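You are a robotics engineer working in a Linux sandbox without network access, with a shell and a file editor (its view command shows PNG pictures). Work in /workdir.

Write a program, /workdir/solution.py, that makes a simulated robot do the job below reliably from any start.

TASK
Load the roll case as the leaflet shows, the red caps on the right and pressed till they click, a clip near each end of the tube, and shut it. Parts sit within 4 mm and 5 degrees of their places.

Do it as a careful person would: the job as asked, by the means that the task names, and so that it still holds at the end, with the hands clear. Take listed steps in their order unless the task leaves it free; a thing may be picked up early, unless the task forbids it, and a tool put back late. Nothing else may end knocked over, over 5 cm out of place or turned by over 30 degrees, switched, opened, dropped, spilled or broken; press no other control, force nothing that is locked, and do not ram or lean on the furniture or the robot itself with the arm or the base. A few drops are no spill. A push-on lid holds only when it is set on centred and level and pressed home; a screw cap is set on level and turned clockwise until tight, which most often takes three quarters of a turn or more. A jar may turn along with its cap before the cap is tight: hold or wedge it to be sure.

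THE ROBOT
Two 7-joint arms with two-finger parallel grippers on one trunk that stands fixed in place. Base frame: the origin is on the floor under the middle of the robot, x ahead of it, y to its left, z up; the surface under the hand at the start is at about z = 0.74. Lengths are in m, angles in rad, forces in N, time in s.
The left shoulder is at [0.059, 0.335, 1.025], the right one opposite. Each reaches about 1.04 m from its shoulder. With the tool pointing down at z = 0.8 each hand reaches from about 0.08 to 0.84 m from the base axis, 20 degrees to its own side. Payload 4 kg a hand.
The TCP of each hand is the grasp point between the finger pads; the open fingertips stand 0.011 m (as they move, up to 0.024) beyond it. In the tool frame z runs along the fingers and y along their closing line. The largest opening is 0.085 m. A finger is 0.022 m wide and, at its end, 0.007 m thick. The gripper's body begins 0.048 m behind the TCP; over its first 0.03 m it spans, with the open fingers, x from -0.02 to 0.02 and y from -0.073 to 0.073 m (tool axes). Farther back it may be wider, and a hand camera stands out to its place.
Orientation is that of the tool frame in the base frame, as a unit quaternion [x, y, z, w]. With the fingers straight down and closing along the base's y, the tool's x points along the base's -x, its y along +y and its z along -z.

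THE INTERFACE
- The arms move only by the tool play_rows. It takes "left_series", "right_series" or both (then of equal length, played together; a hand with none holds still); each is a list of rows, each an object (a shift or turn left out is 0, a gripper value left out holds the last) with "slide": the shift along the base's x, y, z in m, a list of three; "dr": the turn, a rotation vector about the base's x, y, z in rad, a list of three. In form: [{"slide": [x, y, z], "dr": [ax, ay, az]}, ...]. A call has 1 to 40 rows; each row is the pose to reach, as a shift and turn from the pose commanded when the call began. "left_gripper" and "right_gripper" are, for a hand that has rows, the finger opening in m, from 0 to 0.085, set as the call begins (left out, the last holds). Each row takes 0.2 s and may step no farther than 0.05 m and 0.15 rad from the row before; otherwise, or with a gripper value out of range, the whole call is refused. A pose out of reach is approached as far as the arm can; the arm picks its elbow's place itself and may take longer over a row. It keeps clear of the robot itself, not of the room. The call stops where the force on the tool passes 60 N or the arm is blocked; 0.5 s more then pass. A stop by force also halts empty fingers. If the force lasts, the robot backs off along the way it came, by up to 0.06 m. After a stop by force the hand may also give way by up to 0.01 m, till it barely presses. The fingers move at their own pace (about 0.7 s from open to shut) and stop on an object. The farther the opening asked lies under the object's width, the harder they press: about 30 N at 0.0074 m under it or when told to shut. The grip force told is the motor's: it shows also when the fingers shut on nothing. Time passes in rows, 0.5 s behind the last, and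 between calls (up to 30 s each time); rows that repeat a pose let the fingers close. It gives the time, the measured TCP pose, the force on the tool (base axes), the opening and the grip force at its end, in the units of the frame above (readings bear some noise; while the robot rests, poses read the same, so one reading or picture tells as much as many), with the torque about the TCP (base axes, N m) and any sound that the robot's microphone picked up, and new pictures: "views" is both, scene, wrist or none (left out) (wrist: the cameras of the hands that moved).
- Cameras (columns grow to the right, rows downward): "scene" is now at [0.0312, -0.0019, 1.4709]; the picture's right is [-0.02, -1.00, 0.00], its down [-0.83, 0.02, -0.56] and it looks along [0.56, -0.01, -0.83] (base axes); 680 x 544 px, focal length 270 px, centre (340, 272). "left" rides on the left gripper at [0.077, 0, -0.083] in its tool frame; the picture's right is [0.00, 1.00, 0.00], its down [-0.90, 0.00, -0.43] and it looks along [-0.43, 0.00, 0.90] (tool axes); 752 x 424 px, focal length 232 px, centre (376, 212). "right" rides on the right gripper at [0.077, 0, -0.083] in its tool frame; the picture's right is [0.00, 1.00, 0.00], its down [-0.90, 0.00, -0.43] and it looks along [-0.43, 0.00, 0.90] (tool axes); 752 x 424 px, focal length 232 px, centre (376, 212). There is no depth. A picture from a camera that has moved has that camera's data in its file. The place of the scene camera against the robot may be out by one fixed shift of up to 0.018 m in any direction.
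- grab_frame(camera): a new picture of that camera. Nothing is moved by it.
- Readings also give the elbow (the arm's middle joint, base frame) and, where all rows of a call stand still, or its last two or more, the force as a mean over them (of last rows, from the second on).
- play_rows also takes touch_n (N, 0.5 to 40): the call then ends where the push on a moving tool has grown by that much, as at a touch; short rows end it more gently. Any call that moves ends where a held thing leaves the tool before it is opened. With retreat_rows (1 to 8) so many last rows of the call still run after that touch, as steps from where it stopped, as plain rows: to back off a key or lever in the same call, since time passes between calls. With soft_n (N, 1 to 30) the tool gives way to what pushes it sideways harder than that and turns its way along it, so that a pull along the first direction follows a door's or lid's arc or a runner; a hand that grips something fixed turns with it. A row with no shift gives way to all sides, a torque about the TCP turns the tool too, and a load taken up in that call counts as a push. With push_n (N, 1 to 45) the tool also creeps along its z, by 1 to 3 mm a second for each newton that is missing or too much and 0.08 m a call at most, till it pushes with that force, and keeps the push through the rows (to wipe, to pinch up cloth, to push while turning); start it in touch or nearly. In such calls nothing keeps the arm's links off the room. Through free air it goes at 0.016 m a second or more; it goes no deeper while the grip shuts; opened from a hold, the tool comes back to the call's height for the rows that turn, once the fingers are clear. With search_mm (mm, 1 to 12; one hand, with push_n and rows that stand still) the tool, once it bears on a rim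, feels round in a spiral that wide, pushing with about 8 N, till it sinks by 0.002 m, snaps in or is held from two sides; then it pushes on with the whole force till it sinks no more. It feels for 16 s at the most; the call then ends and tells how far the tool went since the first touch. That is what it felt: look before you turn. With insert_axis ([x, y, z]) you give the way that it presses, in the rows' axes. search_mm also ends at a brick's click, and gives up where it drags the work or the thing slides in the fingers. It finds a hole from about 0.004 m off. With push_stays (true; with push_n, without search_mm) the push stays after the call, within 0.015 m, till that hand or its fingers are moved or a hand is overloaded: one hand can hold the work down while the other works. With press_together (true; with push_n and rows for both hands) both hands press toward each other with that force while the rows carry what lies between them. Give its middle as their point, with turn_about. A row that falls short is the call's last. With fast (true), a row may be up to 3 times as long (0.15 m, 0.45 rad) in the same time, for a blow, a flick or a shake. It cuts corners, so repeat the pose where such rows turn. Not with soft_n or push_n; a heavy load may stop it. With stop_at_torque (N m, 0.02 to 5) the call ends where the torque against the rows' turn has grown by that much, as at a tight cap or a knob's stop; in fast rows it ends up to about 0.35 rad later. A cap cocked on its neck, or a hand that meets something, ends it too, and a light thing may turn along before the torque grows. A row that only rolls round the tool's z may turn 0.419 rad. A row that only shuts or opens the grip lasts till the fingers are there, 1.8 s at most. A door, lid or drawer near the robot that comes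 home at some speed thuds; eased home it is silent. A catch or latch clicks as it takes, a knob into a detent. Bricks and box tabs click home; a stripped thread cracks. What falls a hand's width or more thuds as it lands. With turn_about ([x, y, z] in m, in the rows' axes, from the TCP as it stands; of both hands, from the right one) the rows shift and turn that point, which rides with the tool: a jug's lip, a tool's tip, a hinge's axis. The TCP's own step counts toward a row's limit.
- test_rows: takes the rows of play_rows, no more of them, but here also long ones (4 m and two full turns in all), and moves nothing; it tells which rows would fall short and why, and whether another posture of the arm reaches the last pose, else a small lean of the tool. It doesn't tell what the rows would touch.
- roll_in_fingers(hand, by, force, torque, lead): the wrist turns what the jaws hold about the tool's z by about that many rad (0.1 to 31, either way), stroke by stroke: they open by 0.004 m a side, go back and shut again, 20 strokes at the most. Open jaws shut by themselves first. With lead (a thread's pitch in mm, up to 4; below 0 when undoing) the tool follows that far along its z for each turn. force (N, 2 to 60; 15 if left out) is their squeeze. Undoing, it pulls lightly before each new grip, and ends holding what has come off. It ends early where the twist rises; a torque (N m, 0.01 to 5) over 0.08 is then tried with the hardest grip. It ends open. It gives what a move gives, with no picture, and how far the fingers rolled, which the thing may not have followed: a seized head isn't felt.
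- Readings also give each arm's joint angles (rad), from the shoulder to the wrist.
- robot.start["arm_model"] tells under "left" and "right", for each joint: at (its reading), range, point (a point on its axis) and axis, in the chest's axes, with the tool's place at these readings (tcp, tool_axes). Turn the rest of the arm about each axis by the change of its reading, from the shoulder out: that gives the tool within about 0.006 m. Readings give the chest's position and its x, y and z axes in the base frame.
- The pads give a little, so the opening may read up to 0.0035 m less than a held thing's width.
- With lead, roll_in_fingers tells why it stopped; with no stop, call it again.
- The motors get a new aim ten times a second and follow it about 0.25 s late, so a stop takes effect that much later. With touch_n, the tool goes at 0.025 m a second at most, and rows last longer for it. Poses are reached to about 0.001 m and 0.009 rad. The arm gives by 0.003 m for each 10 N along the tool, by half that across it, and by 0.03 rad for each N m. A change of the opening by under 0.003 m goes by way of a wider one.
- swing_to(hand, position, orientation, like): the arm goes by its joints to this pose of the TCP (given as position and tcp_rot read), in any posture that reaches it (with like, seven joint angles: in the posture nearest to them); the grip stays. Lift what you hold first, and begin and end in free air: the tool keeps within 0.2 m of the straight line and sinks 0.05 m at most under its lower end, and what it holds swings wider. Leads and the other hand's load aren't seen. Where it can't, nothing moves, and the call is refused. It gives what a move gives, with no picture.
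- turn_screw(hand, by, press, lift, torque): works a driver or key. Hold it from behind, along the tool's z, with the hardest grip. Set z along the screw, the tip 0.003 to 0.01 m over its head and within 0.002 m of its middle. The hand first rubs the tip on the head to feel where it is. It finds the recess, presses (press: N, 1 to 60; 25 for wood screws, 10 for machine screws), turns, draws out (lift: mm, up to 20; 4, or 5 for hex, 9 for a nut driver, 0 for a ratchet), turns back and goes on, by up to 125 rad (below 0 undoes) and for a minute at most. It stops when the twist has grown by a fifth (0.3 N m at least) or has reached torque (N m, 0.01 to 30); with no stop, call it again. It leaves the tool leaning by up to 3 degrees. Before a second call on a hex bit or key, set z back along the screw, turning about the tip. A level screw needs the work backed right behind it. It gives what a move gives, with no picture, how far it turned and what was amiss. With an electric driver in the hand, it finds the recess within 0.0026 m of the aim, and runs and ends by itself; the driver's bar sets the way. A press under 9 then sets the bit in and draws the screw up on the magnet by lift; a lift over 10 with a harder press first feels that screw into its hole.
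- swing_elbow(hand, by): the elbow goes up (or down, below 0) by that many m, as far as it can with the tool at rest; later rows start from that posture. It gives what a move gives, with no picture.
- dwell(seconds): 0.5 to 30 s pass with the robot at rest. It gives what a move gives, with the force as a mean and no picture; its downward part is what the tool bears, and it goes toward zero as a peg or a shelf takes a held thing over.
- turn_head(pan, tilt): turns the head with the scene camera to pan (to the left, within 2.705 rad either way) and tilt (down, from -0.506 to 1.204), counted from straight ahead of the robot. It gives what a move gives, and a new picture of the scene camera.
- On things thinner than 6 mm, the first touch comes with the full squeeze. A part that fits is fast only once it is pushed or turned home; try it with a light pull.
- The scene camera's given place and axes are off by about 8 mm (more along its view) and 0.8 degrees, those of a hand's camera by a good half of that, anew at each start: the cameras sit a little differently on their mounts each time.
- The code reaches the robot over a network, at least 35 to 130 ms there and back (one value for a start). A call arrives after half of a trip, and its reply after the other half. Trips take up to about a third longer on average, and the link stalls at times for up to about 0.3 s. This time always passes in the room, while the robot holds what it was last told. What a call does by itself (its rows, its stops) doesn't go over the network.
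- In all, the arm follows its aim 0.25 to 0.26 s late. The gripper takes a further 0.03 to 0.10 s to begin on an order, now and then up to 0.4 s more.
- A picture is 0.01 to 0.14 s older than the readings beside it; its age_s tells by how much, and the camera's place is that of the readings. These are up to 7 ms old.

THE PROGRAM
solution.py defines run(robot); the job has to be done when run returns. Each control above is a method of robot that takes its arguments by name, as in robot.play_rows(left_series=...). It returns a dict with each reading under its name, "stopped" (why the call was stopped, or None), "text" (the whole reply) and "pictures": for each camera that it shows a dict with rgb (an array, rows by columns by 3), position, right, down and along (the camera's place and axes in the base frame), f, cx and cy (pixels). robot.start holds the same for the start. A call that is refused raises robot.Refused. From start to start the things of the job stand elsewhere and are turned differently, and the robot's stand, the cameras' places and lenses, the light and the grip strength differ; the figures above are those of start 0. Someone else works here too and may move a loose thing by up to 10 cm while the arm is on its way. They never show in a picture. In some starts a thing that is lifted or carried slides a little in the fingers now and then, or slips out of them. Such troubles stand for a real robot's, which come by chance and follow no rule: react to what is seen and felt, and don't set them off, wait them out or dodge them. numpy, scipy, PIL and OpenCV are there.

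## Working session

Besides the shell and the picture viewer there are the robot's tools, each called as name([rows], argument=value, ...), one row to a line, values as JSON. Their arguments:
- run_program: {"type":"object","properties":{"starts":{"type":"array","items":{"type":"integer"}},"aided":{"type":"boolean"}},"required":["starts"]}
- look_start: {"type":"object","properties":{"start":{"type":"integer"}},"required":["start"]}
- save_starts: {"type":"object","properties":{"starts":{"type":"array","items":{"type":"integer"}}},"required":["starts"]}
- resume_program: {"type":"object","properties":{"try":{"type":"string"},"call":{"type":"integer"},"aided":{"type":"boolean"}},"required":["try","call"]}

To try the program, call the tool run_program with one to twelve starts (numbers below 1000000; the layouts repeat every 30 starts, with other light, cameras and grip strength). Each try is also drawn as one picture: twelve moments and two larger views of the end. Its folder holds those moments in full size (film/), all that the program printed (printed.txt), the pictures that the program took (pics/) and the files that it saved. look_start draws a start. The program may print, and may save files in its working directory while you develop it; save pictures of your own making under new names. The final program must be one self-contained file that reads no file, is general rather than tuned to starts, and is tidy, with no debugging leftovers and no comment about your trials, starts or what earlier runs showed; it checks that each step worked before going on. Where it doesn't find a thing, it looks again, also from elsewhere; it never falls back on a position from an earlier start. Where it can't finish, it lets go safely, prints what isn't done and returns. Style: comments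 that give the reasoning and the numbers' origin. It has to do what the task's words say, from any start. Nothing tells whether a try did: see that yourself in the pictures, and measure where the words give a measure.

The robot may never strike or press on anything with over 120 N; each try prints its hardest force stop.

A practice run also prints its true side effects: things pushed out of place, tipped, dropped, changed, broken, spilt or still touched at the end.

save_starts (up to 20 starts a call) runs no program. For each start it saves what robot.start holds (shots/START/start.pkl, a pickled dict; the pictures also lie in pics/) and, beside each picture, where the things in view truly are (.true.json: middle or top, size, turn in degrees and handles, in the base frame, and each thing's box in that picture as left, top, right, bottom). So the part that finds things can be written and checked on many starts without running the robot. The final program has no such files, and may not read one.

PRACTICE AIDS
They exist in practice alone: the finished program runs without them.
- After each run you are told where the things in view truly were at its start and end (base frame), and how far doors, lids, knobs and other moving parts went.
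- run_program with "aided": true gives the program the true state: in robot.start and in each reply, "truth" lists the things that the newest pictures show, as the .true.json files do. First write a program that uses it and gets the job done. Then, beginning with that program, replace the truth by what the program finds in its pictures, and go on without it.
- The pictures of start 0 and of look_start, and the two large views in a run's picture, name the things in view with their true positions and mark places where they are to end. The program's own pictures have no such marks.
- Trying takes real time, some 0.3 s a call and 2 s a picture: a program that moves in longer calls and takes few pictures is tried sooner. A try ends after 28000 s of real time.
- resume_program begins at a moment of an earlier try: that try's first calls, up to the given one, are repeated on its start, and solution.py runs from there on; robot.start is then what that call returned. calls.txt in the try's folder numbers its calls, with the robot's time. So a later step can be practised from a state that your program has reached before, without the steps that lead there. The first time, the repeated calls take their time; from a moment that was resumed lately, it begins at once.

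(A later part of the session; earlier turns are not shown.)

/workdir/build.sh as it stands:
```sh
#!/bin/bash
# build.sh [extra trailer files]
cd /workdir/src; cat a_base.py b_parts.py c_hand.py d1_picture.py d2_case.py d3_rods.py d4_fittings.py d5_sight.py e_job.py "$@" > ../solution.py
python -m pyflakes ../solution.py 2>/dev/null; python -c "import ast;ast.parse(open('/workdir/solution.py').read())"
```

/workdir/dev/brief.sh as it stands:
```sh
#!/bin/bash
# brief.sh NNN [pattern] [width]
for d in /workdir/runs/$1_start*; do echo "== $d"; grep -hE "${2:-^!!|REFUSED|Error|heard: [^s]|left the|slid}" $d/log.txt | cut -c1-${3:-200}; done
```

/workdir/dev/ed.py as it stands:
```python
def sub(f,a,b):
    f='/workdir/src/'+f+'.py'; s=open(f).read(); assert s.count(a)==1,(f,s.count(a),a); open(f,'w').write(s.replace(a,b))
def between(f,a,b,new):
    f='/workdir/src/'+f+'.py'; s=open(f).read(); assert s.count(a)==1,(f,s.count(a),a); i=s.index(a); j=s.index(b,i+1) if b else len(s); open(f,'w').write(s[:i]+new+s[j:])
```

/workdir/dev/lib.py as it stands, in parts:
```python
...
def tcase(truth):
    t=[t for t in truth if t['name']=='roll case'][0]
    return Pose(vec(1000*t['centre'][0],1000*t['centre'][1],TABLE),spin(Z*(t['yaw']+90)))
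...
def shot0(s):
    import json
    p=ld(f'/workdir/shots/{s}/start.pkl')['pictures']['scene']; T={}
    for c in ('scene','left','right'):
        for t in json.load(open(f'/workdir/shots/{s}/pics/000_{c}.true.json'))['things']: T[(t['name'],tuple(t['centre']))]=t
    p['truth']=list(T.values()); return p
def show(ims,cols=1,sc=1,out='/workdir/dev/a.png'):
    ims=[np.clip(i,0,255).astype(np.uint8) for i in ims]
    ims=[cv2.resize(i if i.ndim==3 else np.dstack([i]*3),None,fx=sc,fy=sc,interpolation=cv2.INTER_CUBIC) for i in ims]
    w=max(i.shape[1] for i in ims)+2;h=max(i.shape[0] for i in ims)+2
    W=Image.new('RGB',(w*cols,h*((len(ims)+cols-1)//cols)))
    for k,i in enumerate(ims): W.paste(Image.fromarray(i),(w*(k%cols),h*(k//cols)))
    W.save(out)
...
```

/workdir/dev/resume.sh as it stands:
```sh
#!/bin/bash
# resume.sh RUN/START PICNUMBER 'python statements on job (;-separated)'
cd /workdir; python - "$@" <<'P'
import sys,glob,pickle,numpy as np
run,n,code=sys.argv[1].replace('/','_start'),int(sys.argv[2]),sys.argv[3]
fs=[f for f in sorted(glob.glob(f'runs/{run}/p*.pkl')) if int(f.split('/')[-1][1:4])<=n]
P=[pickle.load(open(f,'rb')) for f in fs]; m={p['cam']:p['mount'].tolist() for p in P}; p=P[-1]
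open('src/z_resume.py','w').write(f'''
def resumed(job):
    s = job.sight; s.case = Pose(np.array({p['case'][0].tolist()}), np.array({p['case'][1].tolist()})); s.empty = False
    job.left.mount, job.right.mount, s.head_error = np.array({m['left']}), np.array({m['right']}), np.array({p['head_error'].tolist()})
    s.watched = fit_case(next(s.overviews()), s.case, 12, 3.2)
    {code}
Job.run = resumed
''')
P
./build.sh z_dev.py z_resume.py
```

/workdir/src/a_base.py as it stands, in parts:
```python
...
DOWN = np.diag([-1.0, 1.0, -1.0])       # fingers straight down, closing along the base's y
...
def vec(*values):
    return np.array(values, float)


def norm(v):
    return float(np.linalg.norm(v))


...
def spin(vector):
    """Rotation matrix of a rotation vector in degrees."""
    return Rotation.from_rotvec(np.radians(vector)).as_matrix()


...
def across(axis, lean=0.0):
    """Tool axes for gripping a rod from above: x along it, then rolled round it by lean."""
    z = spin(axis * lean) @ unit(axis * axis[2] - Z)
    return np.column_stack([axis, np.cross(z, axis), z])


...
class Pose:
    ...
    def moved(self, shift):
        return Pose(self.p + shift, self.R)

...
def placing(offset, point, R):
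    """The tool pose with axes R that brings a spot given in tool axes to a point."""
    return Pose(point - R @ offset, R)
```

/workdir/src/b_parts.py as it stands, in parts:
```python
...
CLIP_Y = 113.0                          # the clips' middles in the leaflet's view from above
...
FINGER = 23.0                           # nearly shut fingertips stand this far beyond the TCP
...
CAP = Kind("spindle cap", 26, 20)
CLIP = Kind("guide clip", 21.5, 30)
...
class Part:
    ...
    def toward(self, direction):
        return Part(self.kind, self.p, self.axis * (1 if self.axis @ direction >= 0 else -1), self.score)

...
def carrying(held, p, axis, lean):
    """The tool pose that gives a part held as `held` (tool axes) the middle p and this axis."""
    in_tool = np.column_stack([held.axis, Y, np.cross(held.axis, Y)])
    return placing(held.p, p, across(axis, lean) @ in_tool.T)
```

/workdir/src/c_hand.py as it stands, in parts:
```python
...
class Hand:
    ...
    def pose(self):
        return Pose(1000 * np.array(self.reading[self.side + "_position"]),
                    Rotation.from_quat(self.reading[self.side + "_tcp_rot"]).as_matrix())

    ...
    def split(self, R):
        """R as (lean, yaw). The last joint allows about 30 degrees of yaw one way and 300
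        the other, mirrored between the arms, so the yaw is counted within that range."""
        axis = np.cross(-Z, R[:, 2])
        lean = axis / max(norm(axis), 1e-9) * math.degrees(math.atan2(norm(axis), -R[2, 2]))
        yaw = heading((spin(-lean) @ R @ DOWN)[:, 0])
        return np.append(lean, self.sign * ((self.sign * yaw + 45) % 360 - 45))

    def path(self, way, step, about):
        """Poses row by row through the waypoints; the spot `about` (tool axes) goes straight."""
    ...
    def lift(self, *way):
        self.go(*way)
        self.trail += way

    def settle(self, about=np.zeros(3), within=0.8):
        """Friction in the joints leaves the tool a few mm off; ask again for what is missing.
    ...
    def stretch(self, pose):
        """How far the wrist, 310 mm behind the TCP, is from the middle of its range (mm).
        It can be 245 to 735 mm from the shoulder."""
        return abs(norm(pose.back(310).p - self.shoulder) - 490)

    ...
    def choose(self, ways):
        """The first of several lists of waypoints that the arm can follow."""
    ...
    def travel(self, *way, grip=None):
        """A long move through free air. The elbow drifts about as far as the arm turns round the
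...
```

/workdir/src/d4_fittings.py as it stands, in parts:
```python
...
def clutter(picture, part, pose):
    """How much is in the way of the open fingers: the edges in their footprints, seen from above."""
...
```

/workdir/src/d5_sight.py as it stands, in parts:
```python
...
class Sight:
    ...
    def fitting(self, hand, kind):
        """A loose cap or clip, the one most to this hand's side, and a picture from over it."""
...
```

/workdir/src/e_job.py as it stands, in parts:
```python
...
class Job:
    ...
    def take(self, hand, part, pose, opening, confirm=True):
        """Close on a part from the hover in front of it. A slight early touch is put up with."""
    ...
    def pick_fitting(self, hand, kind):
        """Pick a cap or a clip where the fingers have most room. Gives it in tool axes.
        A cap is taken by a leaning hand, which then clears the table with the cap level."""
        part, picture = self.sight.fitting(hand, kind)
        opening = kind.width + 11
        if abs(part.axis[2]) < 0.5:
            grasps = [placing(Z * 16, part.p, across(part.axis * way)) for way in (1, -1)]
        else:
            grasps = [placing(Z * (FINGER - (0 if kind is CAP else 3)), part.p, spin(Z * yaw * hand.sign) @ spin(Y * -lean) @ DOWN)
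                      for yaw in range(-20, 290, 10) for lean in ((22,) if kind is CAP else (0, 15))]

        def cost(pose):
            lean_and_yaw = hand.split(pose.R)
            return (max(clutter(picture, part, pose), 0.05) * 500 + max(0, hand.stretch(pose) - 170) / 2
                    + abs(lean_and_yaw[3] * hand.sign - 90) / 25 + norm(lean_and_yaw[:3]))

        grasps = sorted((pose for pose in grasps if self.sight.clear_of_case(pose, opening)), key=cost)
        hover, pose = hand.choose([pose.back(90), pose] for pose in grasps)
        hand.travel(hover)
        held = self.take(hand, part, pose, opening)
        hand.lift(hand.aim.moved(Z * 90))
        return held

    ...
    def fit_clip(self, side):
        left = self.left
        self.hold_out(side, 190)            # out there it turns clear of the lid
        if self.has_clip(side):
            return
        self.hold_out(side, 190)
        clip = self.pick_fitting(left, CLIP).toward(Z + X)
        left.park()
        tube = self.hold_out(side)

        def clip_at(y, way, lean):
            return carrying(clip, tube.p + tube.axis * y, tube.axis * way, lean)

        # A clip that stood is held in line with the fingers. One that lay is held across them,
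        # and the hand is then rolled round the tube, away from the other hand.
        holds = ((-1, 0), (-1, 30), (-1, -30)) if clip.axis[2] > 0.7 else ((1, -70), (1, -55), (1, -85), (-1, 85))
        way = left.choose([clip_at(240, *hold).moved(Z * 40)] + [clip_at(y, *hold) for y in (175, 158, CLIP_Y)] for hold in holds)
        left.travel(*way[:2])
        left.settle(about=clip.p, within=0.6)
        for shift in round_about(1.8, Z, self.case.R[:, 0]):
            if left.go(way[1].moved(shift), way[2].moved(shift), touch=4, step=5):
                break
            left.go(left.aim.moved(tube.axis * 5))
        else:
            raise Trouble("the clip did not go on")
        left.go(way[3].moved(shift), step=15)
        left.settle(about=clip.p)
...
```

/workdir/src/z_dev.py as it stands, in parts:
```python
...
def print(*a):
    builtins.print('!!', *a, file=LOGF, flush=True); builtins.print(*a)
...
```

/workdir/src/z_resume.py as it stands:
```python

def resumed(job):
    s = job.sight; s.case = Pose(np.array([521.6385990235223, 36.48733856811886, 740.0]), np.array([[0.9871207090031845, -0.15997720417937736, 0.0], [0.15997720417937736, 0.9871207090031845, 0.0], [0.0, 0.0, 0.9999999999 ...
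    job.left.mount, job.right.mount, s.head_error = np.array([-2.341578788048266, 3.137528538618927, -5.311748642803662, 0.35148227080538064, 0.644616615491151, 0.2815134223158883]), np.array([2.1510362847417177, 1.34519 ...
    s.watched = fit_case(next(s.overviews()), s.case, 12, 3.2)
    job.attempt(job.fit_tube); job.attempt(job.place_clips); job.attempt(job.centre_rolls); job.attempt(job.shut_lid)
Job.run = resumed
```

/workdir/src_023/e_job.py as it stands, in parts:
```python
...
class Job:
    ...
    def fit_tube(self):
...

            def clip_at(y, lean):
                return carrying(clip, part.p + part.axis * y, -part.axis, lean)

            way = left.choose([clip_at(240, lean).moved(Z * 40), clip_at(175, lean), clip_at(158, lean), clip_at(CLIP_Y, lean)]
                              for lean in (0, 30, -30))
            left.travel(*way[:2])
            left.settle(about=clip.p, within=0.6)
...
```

```bash
cd /workdir; dev/brief.sh 032 '^!!|REFUSED|^STEP|^SEE (held|clips|laid|fitting)|^AT|test' 150
```

```text
== /workdir/runs/032_start87
STEP fit_tube # 2
STEP fit_clip -1 # 25
SEE held guide tube [-0.6 -0.  15.5] [-0.1  0.  16.7] tilt 0.9 err [-0.4  0.2  1.1]
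SEE clips [] true []
SEE fitting guide clip [320.7 195.4 751.1] [0. 1. 0.] err [-1.3  0.4  1.1] 1.17
   test left row 31 (row 31: the arm would meet the robot's body; short by 0.008 m and 0.052 rad; another posture of the arm reaches the last pose)
!! the left hand stopped short: out of reach
STEP withdraw left # 107
STEP fit_clip -1 # 114
SEE held guide tube [-0.1  0.  16.7] [-0.9  0.  16.3] tilt 0.9 err [-1.1  0.2  0.3]
SEE clips [] true []
SEE fitting guide clip [320.9 194.9 750.9] [0. 1. 0.] err [-1.1 -0.1  0.9] 1.18
   test left row 31 (row 31: the arm would meet the robot's body; short by 0.008 m and 0.052 rad; another posture of the arm reaches the last pose)
   test left row 31, 32, 33, 34 (row 31: the arm would meet the robot's body; short by 0.009 m and 0.07 rad; another posture of the arm reaches the la
   test left row 24, 25, 26, 27, 28, 29, 30, 31, 32, 33, 34, 35, 36, 37, 38 (row 24: joint 4 at its end (1 is at the shoulder); short by 0.015 m and 0
   test left row 8, 9, 10, 11 (row 8: joint 4 at its end (1 is at the shoulder); short by 0.02 m and 0.052 rad; another posture of the arm reaches the
   test left row 31 (row 31: the arm would meet the robot's body; short by 0.008 m and 0.052 rad; another posture of the arm reaches the last pose)
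   test left row 31, 32, 33, 34 (row 31: the arm would meet the robot's body; short by 0.009 m and 0.07 rad; another posture of the arm reaches the la
   test left row 24, 25, 26, 27, 28, 29, 30, 31, 32, 33, 34, 35, 36, 37, 38 (row 24: joint 4 at its end (1 is at the shoulder); short by 0.015 m and 0
   test left row 8, 9, 10, 11 (row 8: joint 4 at its end (1 is at the shoulder); short by 0.02 m and 0.052 rad; another posture of the arm reaches the
!! out of the left hand's reach
STEP withdraw left # 186
STEP fit_clip -1 # 194
SEE held guide tube [-0.9  0.  16.3] [-1.3  0.  16.4] tilt 0.7 err [-1.5 -0.1  0.2]
SEE clips [] true []
SEE fitting guide clip [319.3 196.7 751.6] [0. 1. 0.] err [-0.7  0.7  1.6] 1.11
   test left row 32 (row 32: the arm would meet the robot's body; short by 0.014 m and 0.087 rad; another posture of the arm reaches the last pose)
   test left row 31, 32, 33, 34 (row 31: the arm would meet the robot's body; short by 0.007 m and 0.052 rad; another posture of the arm reaches the l
   test left row 24, 25, 26, 27, 28, 29, 30, 31, 32, 33, 34, 35, 36, 37, 38 (row 24: joint 4 at its end (1 is at the shoulder); short by 0.015 m and 0
   test left row 8, 9, 10, 11, 12, 13 (row 8: joint 4 at its end (1 is at the shoulder); short by 0.017 m and 0.052 rad; another posture of the arm re
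   test left row 32 (row 32: the arm would meet the robot's body; short by 0.014 m and 0.087 rad; another posture of the arm reaches the last pose)
   test left row 31, 32, 33, 34 (row 31: the arm would meet the robot's body; short by 0.007 m and 0.052 rad; another posture of the arm reaches the l
   test left row 24, 25, 26, 27, 28, 29, 30, 31, 32, 33, 34, 35, 36, 37, 38 (row 24: joint 4 at its end (1 is at the shoulder); short by 0.015 m and 0
   test left row 8, 9, 10, 11, 12, 13 (row 8: joint 4 at its end (1 is at the shoulder); short by 0.017 m and 0.052 rad; another posture of the arm re
!! out of the left hand's reach
STEP withdraw left # 260
!! out of the left hand's reach
STEP withdraw left # 270
STEP withdraw right # 271
STEP fit_tube # 284
STEP fit_clip -1 # 308
SEE held guide tube [-0.8 -0.  15. ] [-1.6  0.  15.7] tilt 0.7 err [-0.8  0.3  0.3]
SEE clips [] true []
SEE fitting guide clip [317.9 197.8 751.3] [0. 1. 0.] err [-1.1 -0.2  1.3] 1.13
   test left row 32 (row 32: the arm would meet the robot's body; short by 0.016 m and 0.105 rad; another posture of the arm reaches the last pose)
   test left row 31, 32, 33, 34 (row 31: the arm would meet the robot's body; short by 0.008 m and 0.052 rad; another posture of the arm reaches the l
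   test left row 23, 24, 25, 26, 27, 28, 29, 30, 31, 32, 33, 34, 35, 36, 37, 38 (row 23: joint 4 at its end (1 is at the shoulder); short by 0.007 m a
   test left row 8, 9, 10 (row 8: joint 4 at its end (1 is at the shoulder); short by 0.01 m and 0.035 rad; another posture of the arm reaches the las
   test left row 32 (row 32: the arm would meet the robot's body; short by 0.016 m and 0.105 rad; another posture of the arm reaches the last pose)
   test left row 31, 32, 33, 34 (row 31: the arm would meet the robot's body; short by 0.008 m and 0.052 rad; another posture of the arm reaches the l
   test left row 23, 24, 25, 26, 27, 28, 29, 30, 31, 32, 33, 34, 35, 36, 37, 38 (row 23: joint 4 at its end (1 is at the shoulder); short by 0.007 m a
   test left row 8, 9, 10 (row 8: joint 4 at its end (1 is at the shoulder); short by 0.01 m and 0.035 rad; another posture of the arm reaches the las
!! out of the left hand's reach
STEP withdraw left # 384
STEP fit_clip -1 # 392
SEE held guide tube [-1.6  0.  15.7] [-0.8  0.  15.6] tilt 0.6 err [-0.6 -0.3  0.2]
SEE clips [] true []
SEE fitting guide clip [315.7 198.9 750.9] [0. 1. 0.] err [-1.3 -0.1  0.9] 1.14
   test left row 32 (row 32: the arm would meet the robot's body; short by 0.016 m and 0.105 rad; another posture of the arm reaches the last pose)
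   test left row 31, 32, 33, 34 (row 31: the arm would meet the robot's body; short by 0.011 m and 0.07 rad; another posture of the arm reaches the la
   test left row 23, 24, 25, 26, 27, 28, 29, 30, 31, 32, 33, 34, 35, 36, 37, 38 (row 23: joint 4 at its end (1 is at the shoulder); short by 0.007 m a
   test left row 8, 9, 10, 11 (row 8: joint 4 at its end (1 is at the shoulder); short by 0.017 m and 0.052 rad; another posture of the arm reaches th
   test left row 32 (row 32: the arm would meet the robot's body; short by 0.016 m and 0.105 rad; another posture of the arm reaches the last pose)
   test left row 31, 32, 33, 34 (row 31: the arm would meet the robot's body; short by 0.011 m and 0.07 rad; another posture of the arm reaches the la
   test left row 23, 24, 25, 26, 27, 28, 29, 30, 31, 32, 33, 34, 35, 36, 37, 38 (row 23: joint 4 at its end (1 is at the shoulder); short by 0.007 m a
   test left row 8, 9, 10, 11 (row 8: joint 4 at its end (1 is at the shoulder); short by 0.017 m and 0.052 rad; another posture of the arm reaches th
!! out of the left hand's reach
STEP withdraw left # 459
STEP fit_clip -1 # 467
SEE held guide tube [-0.8  0.  15.6] [-1.8 -0.  16. ] tilt 0.6 err [-1.1  0.   1.1]
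SEE clips [] true []
SEE fitting guide clip [314.1 197.8 751.7] [0. 1. 0.] err [-0.9 -0.2  1.7] 1.16
   test left row 32 (row 32: the arm would meet the robot's body; short by 0.008 m and 0.052 rad; another posture of the arm reaches the last pose)
   test left row 31, 32, 33, 34 (row 31: the arm would meet the robot's body; short by 0.008 m and 0.052 rad; another posture of the arm reaches the l
   test left row 24, 25, 26, 27, 28, 29, 30, 31, 32, 33, 34, 35, 36, 37, 38 (row 24: joint 4 at its end (1 is at the shoulder); short by 0.015 m and 0
   test left row 8, 9, 10, 11 (row 8: joint 4 at its end (1 is at the shoulder); short by 0.02 m and 0.052 rad; another posture of the arm reaches the
   test left row 32 (row 32: the arm would meet the robot's body; short by 0.008 m and 0.052 rad; another posture of the arm reaches the last pose)
   test left row 31, 32, 33, 34 (row 31: the arm would meet the robot's body; short by 0.008 m and 0.052 rad; another posture of the arm reaches the l
   test left row 24, 25, 26, 27, 28, 29, 30, 31, 32, 33, 34, 35, 36, 37, 38 (row 24: joint 4 at its end (1 is at the shoulder); short by 0.015 m and 0
   test left row 8, 9, 10, 11 (row 8: joint 4 at its end (1 is at the shoulder); short by 0.02 m and 0.052 rad; another posture of the arm reaches the
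!! out of the left hand's reach
STEP withdraw left # 535
!! out of the left hand's reach
STEP withdraw left # 545
STEP withdraw right # 546
STEP fit_tube # 558
STEP fit_clip -1 # 581
SEE held guide tube [-0.4 -0.  15.4] [-0.8  0.  16.1] tilt 0.9 err [-0.2 -0.   0.3]
SEE clips [] true []
SEE fitting guide clip [312.7 199.1 751.1] [0. 1. 0.] err [-1.3  0.1  1.1] 1.14
   test left row 32, 34, 35, 36 (row 32: the arm would meet the robot's body; short by 0.016 m and 0.105 rad; another posture of the arm reaches the l
   test left row 31, 32, 33, 34 (row 31: the arm would meet the robot's body; short by 0.008 m and 0.052 rad; another posture of the arm reaches the l
   test left row 24, 25, 26, 27, 28, 29, 30, 31, 32, 33, 34, 35, 36, 37, 38 (row 24: joint 4 at its end (1 is at the shoulder); short by 0.015 m and 0
   test left row 8, 9, 10, 11, 12 (row 8: joint 4 at its end (1 is at the shoulder); short by 0.017 m and 0.052 rad; another posture of the arm reache
   test left row 32, 34, 35, 36 (row 32: the arm would meet the robot's body; short by 0.016 m and 0.105 rad; another posture of the arm reaches the l
   test left row 31, 32, 33, 34 (row 31: the arm would meet the robot's body; short by 0.008 m and 0.052 rad; another posture of the arm reaches the l
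   test left row 24, 25, 26, 27, 28, 29, 30, 31, 32, 33, 34, 35, 36, 37, 38 (row 24: joint 4 at its end (1 is at the shoulder); short by 0.015 m and 0
   test left row 8, 9, 10, 11, 12 (row 8: joint 4 at its end (1 is at the shoulder); short by 0.017 m and 0.052 rad; another posture of the arm reache
!! out of the left hand's reach
STEP withdraw left # 655
STEP fit_clip -1 # 665
SEE held guide tube [-0.8  0.  16.1] [-1.7  0.  16.2] tilt 0.7 err [-1.7  0.6  0.7]
SEE clips [] true []
SEE fitting guide clip [312.3 198.9 751. ] [0. 1. 0.] err [-0.7 -0.1  1. ] 1.16
   test left row 32, 34, 35, 36 (row 32: the arm would meet the robot's body; short by 0.015 m and 0.105 rad; another posture of the arm reaches the l
   test left row 31, 32, 33, 34 (row 31: the arm would meet the robot's body; short by 0.008 m and 0.052 rad; another posture of the arm reaches the l
   test left row 23, 24, 25, 26, 27, 28, 29, 30, 31, 32, 33, 34, 35, 36, 37, 38 (row 23: joint 4 at its end (1 is at the shoulder); short by 0.007 m a
   test left row 8, 9, 10, 11 (row 8: joint 4 at its end (1 is at the shoulder); short by 0.017 m and 0.052 rad; another posture of the arm reaches th
   test left row 32, 34, 35, 36 (row 32: the arm would meet the robot's body; short by 0.015 m and 0.105 rad; another posture of the arm reaches the l
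   test left row 31, 32, 33, 34 (row 31: the arm would meet the robot's body; short by 0.008 m and 0.052 rad; another posture of the arm reaches the l
   test left row 23, 24, 25, 26, 27, 28, 29, 30, 31, 32, 33, 34, 35, 36, 37, 38 (row 23: joint 4 at its end (1 is at the shoulder); short by 0.007 m a
   test left row 8, 9, 10, 11 (row 8: joint 4 at its end (1 is at the shoulder); short by 0.017 m and 0.052 rad; another posture of the arm reaches th
!! out of the left hand's reach
STEP withdraw left # 732
STEP fit_clip -1 # 742
SEE held guide tube [-1.7  0.  16.2] [-0.9  0.  16.1] tilt 0.5 err [-1.8 -0.5  0.4]
SEE clips [] true []
SEE fitting guide clip [310.  200.2 750.9] [0. 1. 0.] err [-1.   0.2  0.9] 1.14
   test left row 32 (row 32: the arm would meet the robot's body; short by 0.008 m and 0.052 rad; another posture of the arm reaches the last pose)
   test left row 31, 32, 33, 34 (row 31: the arm would meet the robot's body; short by 0.006 m and 0.035 rad; another posture of the arm reaches the l
   test left row 24, 25, 26, 27, 28, 29, 30, 31, 32, 33, 34, 35, 36, 37, 38 (row 24: joint 4 at its end (1 is at the shoulder); short by 0.015 m and 0
   test left row 9, 10, 11, 12 (row 9: joint 4 at its end (1 is at the shoulder); short by 0.042 m and 0.122 rad; another posture of the arm reaches t
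   test left row 32 (row 32: the arm would meet the robot's body; short by 0.008 m and 0.052 rad; another posture of the arm reaches the last pose)
   test left row 31, 32, 33, 34 (row 31: the arm would meet the robot's body; short by 0.006 m and 0.035 rad; another posture of the arm reaches the l
   test left row 24, 25, 26, 27, 28, 29, 30, 31, 32, 33, 34, 35, 36, 37, 38 (row 24: joint 4 at its end (1 is at the shoulder); short by 0.015 m and 0
   test left row 9, 10, 11, 12 (row 9: joint 4 at its end (1 is at the shoulder); short by 0.042 m and 0.122 rad; another posture of the arm reaches t
!! out of the left hand's reach
STEP withdraw left # 808
!! out of the left hand's reach
STEP withdraw left # 818
STEP withdraw right # 819
!! p(*arguments)
AT parchment roll [[80.5, 0.6, 37.0]]
AT aluminium foil roll [[20.7, 0.2, 37.0]]
AT clear film roll [[-35.2, -0.9, 37.0]]
AT roll spindle [[79.7, 1.8, 44.0], [21.8, 1.0, 44.0], [-36.1, 0.3, 44.0]]
AT spindle cap [[-35.8, -173.0, 44.0], [22.1, -172.2, 44.0], [80.0, -171.5, 44.0]]
AT guide tube [[-132.6, -364.0, 24.0]]
AT guide clip [[-181.8, 195.1, 10.0], [-187.6, 108.9, 19.0]]
```

```bash
cd /workdir; python - <<'P'
import sys; sys.path.insert(0,'/workdir/dev')
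from ed import *
between('e_job','''        """Pick a cap or a clip where''','''        grasps = sorted(''','''        """Pick a cap or a clip where the fingers have most room. Gives it in tool axes.
        A cap is taken by a leaning hand, which then clears the table with the cap level.
        What lies flat is taken from one end, to be held much like what stands."""
        part, picture = self.sight.fitting(hand, kind)
        opening, best_lean = kind.width + 11, 0
        if abs(part.axis[2]) < 0.5:
            best_lean = 50
            grasps = [placing(vec(-4, 0, FINGER - 5), part.p, across(part.axis * way) @ spin(Y * lean))
                      for way in (1, -1) for lean in (50, 35, 20)]
        else:
            grasps = [placing(Z * (FINGER - (0 if kind is CAP else 3)), part.p, spin(Z * yaw * hand.sign) @ spin(Y * -lean) @ DOWN)
                      for yaw in range(-20, 290, 10) for lean in ((22,) if kind is CAP else (0, 15))]

        def cost(pose):
            lean_and_yaw = hand.split(pose.R)
            return (max(clutter(picture, part, pose), 0.05) * 500 + max(0, hand.stretch(pose) - 170) / 2
                    + abs(lean_and_yaw[3] * hand.sign - 90) / 25 + abs(norm(lean_and_yaw[:3]) - best_lean))

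''')
sub('e_job','''        held = self.take(hand, part, pose, opening)
        hand.lift(hand.aim.moved(Z * 90))
        return held''','''        held = self.take(hand, part, pose, opening)
        hand.lift(hand.aim.moved(Z * 90))
        return held.toward(Z + X)''')
sub('e_job','self.pick_fitting(left, CLIP).toward(Z + X)','self.pick_fitting(left, CLIP)')
between('e_job','        def clip_at(y, way, lean):','        left.travel(*way[:2])\n        left.settle(about=clip.p, within=0.6)','''        def clip_at(y, lean):
            return carrying(clip, tube.p + tube.axis * y, -tube.axis, lean)

        way = left.choose([clip_at(240, lean).moved(Z * 40), clip_at(175, lean), clip_at(158, lean), clip_at(CLIP_Y, lean)]
                          for lean in (0, 30, -30, 50, -50))
''')
P
python - <<'P'
import sys; sys.path.insert(0,'/workdir/dev')
from lib import *
for s in range(30):
    T=shot0(s)['truth']; C=tcase(T)
    odd=[(t['name'][-4:],t['tilt'],np.round(np.array(t['centre'])*1000)) for t in T if t['name'] in('spindle cap','guide clip') and (t['tilt']>10 or t['centre'][2]<0.752)]
    if odd: print(s,odd)
P
dev/resume.sh 031/87 83 'job.attempt(job.fit_tube); job.attempt(job.place_clips); job.attempt(job.centre_rolls); job.attempt(job.shut_lid)'
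```

```text
0 [(' cap', 0, array([ 344., -142.,  750.]))]
1 [(' cap', 0, array([ 383., -227.,  750.]))]
2 [(' cap', 0, array([ 217., -144.,  750.]))]
3 [(' cap', 0, array([ 322., -280.,  750.]))]
4 [(' cap', 0, array([ 290., -232.,  750.]))]
5 [(' cap', 0, array([ 322., -168.,  750.]))]
7 [(' cap', 0, array([ 289., -287.,  750.]))]
8 [(' cap', 0, array([ 347., -176.,  750.]))]
10 [(' cap', 0, array([ 278., -146.,  750.]))]
11 [(' cap', 0, array([300., -21., 750.])), (' cap', 0, array([ 286., -119.,  750.]))]
12 [(' cap', 0, array([ 343., -122.,  750.]))]
13 [(' cap', 0, array([243.,  49., 750.])), (' cap', 0, array([ 246., -142.,  750.]))]
14 [(' cap', 0, array([ 340., -101.,  750.]))]
15 [(' cap', 0, array([298.,  41., 750.])), (' cap', 0, array([365., -98., 750.]))]
16 [(' cap', 0, array([ 382., -102.,  750.]))]
18 [(' cap', 0, array([ 369., -186.,  750.]))]
21 [(' cap', 0, array([273., -76., 750.]))]
23 [(' cap', 0, array([ 298., -179.,  750.]))]
24 [(' cap', 0, array([ 430., -165.,  750.]))]
25 [(' cap', 0, array([ 267., -185.,  750.]))]
26 [(' cap', 0, array([ 397., -148.,  750.]))]
27 [('clip', 90, array([322., 195., 750.])), (' cap', 0, array([ 253., -120.,  750.]))]
28 [(' cap', 0, array([ 315., -141.,  750.]))]
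```

resume_program(try="031_start87", call=831, aided=true)

```text
start 87: the program ran to its end; ended at 1511 s after 339 calls; force stops 0; side effects: none; picture: runs/033_start87/film.png
truly, at the start (base frame, m): roll case middle [0.522, 0.037, 0.774], turned -80.0 degrees; clear film roll middle [0.431, 0.347, 0.762], turned -88.0 degrees; aluminium foil roll middle [0.433, 0.277, 0.762], turned -88.0 degrees; parchment roll middle [0.428, 0.417, 0.763], turned -88.0 degrees; roll spindle middle [0.454, -0.197, 0.764], turned -91.0 degrees; roll spindle middle [0.453, -0.245, 0.764], turned -91.0 degrees; roll spindle middle [0.451, -0.293, 0.764], turned -91.0 degrees; guide tube middle [0.45, -0.341, 0.764], turned -91.0 degrees; guide clip middle [0.322, 0.195, 0.75], turned 179.0 degrees; guide clip middle [0.319, 0.114, 0.759], turned -164.0 degrees; spindle cap middle [0.305, 0.03, 0.754], turned 90.0 degrees; spindle cap middle [0.305, -0.018, 0.754], turned 90.0 degrees; spindle cap middle [0.253, -0.12, 0.75], turned -150.0 degrees; roll case lid middle [0.678, 0.063, 0.917], turned to 112.0 degrees (shut 0.0, open 112.0); spindle tray middle [0.452, -0.269, 0.752], turned -91.0 degrees; roll tray middle [0.431, 0.347, 0.745], turned -88.0 degrees
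truly, at the end (base frame, m): roll case middle [0.522, 0.037, 0.774], turned -81.0 degrees; clear film roll middle [0.487, 0.03, 0.777], turned 9.0 degrees; aluminium foil roll middle [0.542, 0.04, 0.777], turned 9.0 degrees; parchment roll middle [0.601, 0.05, 0.777], turned 9.0 degrees; roll spindle middle [0.6, 0.051, 0.784], turned -171.0 degrees; roll spindle middle [0.543, 0.041, 0.784], turned -171.0 degrees; roll spindle middle [0.486, 0.031, 0.784], turned -171.0 degrees; guide tube middle [0.434, 0.022, 0.792], turned -171.0 degrees; guide clip middle [0.452, -0.091, 0.791], turned -171.0 degrees; guide clip middle [0.415, 0.135, 0.791], turned -171.0 degrees; spindle cap middle [0.514, -0.14, 0.784], turned -22.0 degrees; spindle cap middle [0.571, -0.13, 0.784], turned -169.0 degrees; spindle cap middle [0.628, -0.12, 0.784], turned -171.0 degrees; red tea towel middle [0.358, -0.702, 0.758]; blue dish cloth middle [0.59, -0.697, 0.759]; roll tray middle [0.431, 0.347, 0.745], turned -88.0 degrees
truly, parts that move: roll case lid turns from 0 (shut) to 112 (open) degrees: 112 at the start, -0 to 112 on the way, -0 at the end
```

```bash
cd /workdir; dev/brief.sh 033 '^!!|REFUSED|^STEP|^SEE (held|clips|laid|fitting)|^AT|test' 130 | head -50
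```

```text
== /workdir/runs/033_start87
STEP fit_tube # 2
STEP fit_clip -1 # 24
SEE held guide tube [-0.7 -0.  14.6] [-1.5  0.  15.5] tilt 1.4 err [-1.  -0.   0.6]
SEE clips [] true []
SEE fitting guide clip [320.9 195.3 751.4] [0. 1. 0.] err [-1.1  0.3  1.4] 1.16
SEE held guide tube [-1.5  0.  15.5] [-0.8  0.  15.2] tilt 1.4 err [-0.5  0.2  0.4]
SEE clips [113.3] true [113.2]
STEP fit_clip 1 # 139
SEE held guide tube [-0.8  0.  15.2] [ 0.7 -0.  16.2] tilt -0.5 err [ 1.5 -0.3  1.8]
SEE clips [-116.2] true [-115.7]
SEE fitting guide clip [318.9 114.1 758.1] [-0. -0. -1.] err [-0.1  0.1 -0.9] 1.12
SEE held guide tube [ 0.7 -0.  16.2] [ 0.2 -0.  15.5] tilt -1.4 err [0.5 0.2 1.2]
SEE clips [-115.7  114.8] true [-115.6, 114.2]
STEP place_clips # 265
SEE laid guide tube [-87.9  -4.9  51.5] err [ 1.  -4.6 -0.5] 2.9
SEE clips [-110.2  118.7] true [-111.0, 119.2]
SEE laid guide tube [-88.2  -7.2  51.5] err [ 0.7 -6.9 -0.5] 3.1
SEE clips [-107.2  121.2] true [-107.5, 121.5]
STEP centre_rolls # 296
SEE laid parchment roll [80.9  0.  37. ] err [ 0.4 -0.6  0. ] 3.4
SEE laid aluminium foil roll [20.9  0.3 37. ] err [0.2 0.1 0. ] 3.8
SEE laid clear film roll [-34.8  -1.3  37. ] err [ 0.4 -0.4  0. ] 5.4
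STEP shut_lid # 318
AT parchment roll [[80.5, 0.6, 37.0]]
AT aluminium foil roll [[20.7, 0.2, 37.0]]
AT clear film roll [[-35.2, -0.9, 37.0]]
AT roll spindle [[79.7, 1.8, 44.0], [21.8, 1.0, 44.0], [-36.1, 0.3, 44.0]]
AT spindle cap [[-35.8, -173.0, 44.0], [22.1, -172.2, 44.0], [80.0, -171.5, 44.0]]
AT guide tube [[-88.8, -0.3, 52.0]]
AT guide clip [[-89.1, -114.7, 51.0], [-89.5, 114.3, 51.0]]
```

```bash
cd /workdir; ./build.sh z_dev.py; df -h /workdir | tail -1; du -sh runs
```

```text
/dev/vda        252G  4.2G   78G   6% /
2.6G	runs
```

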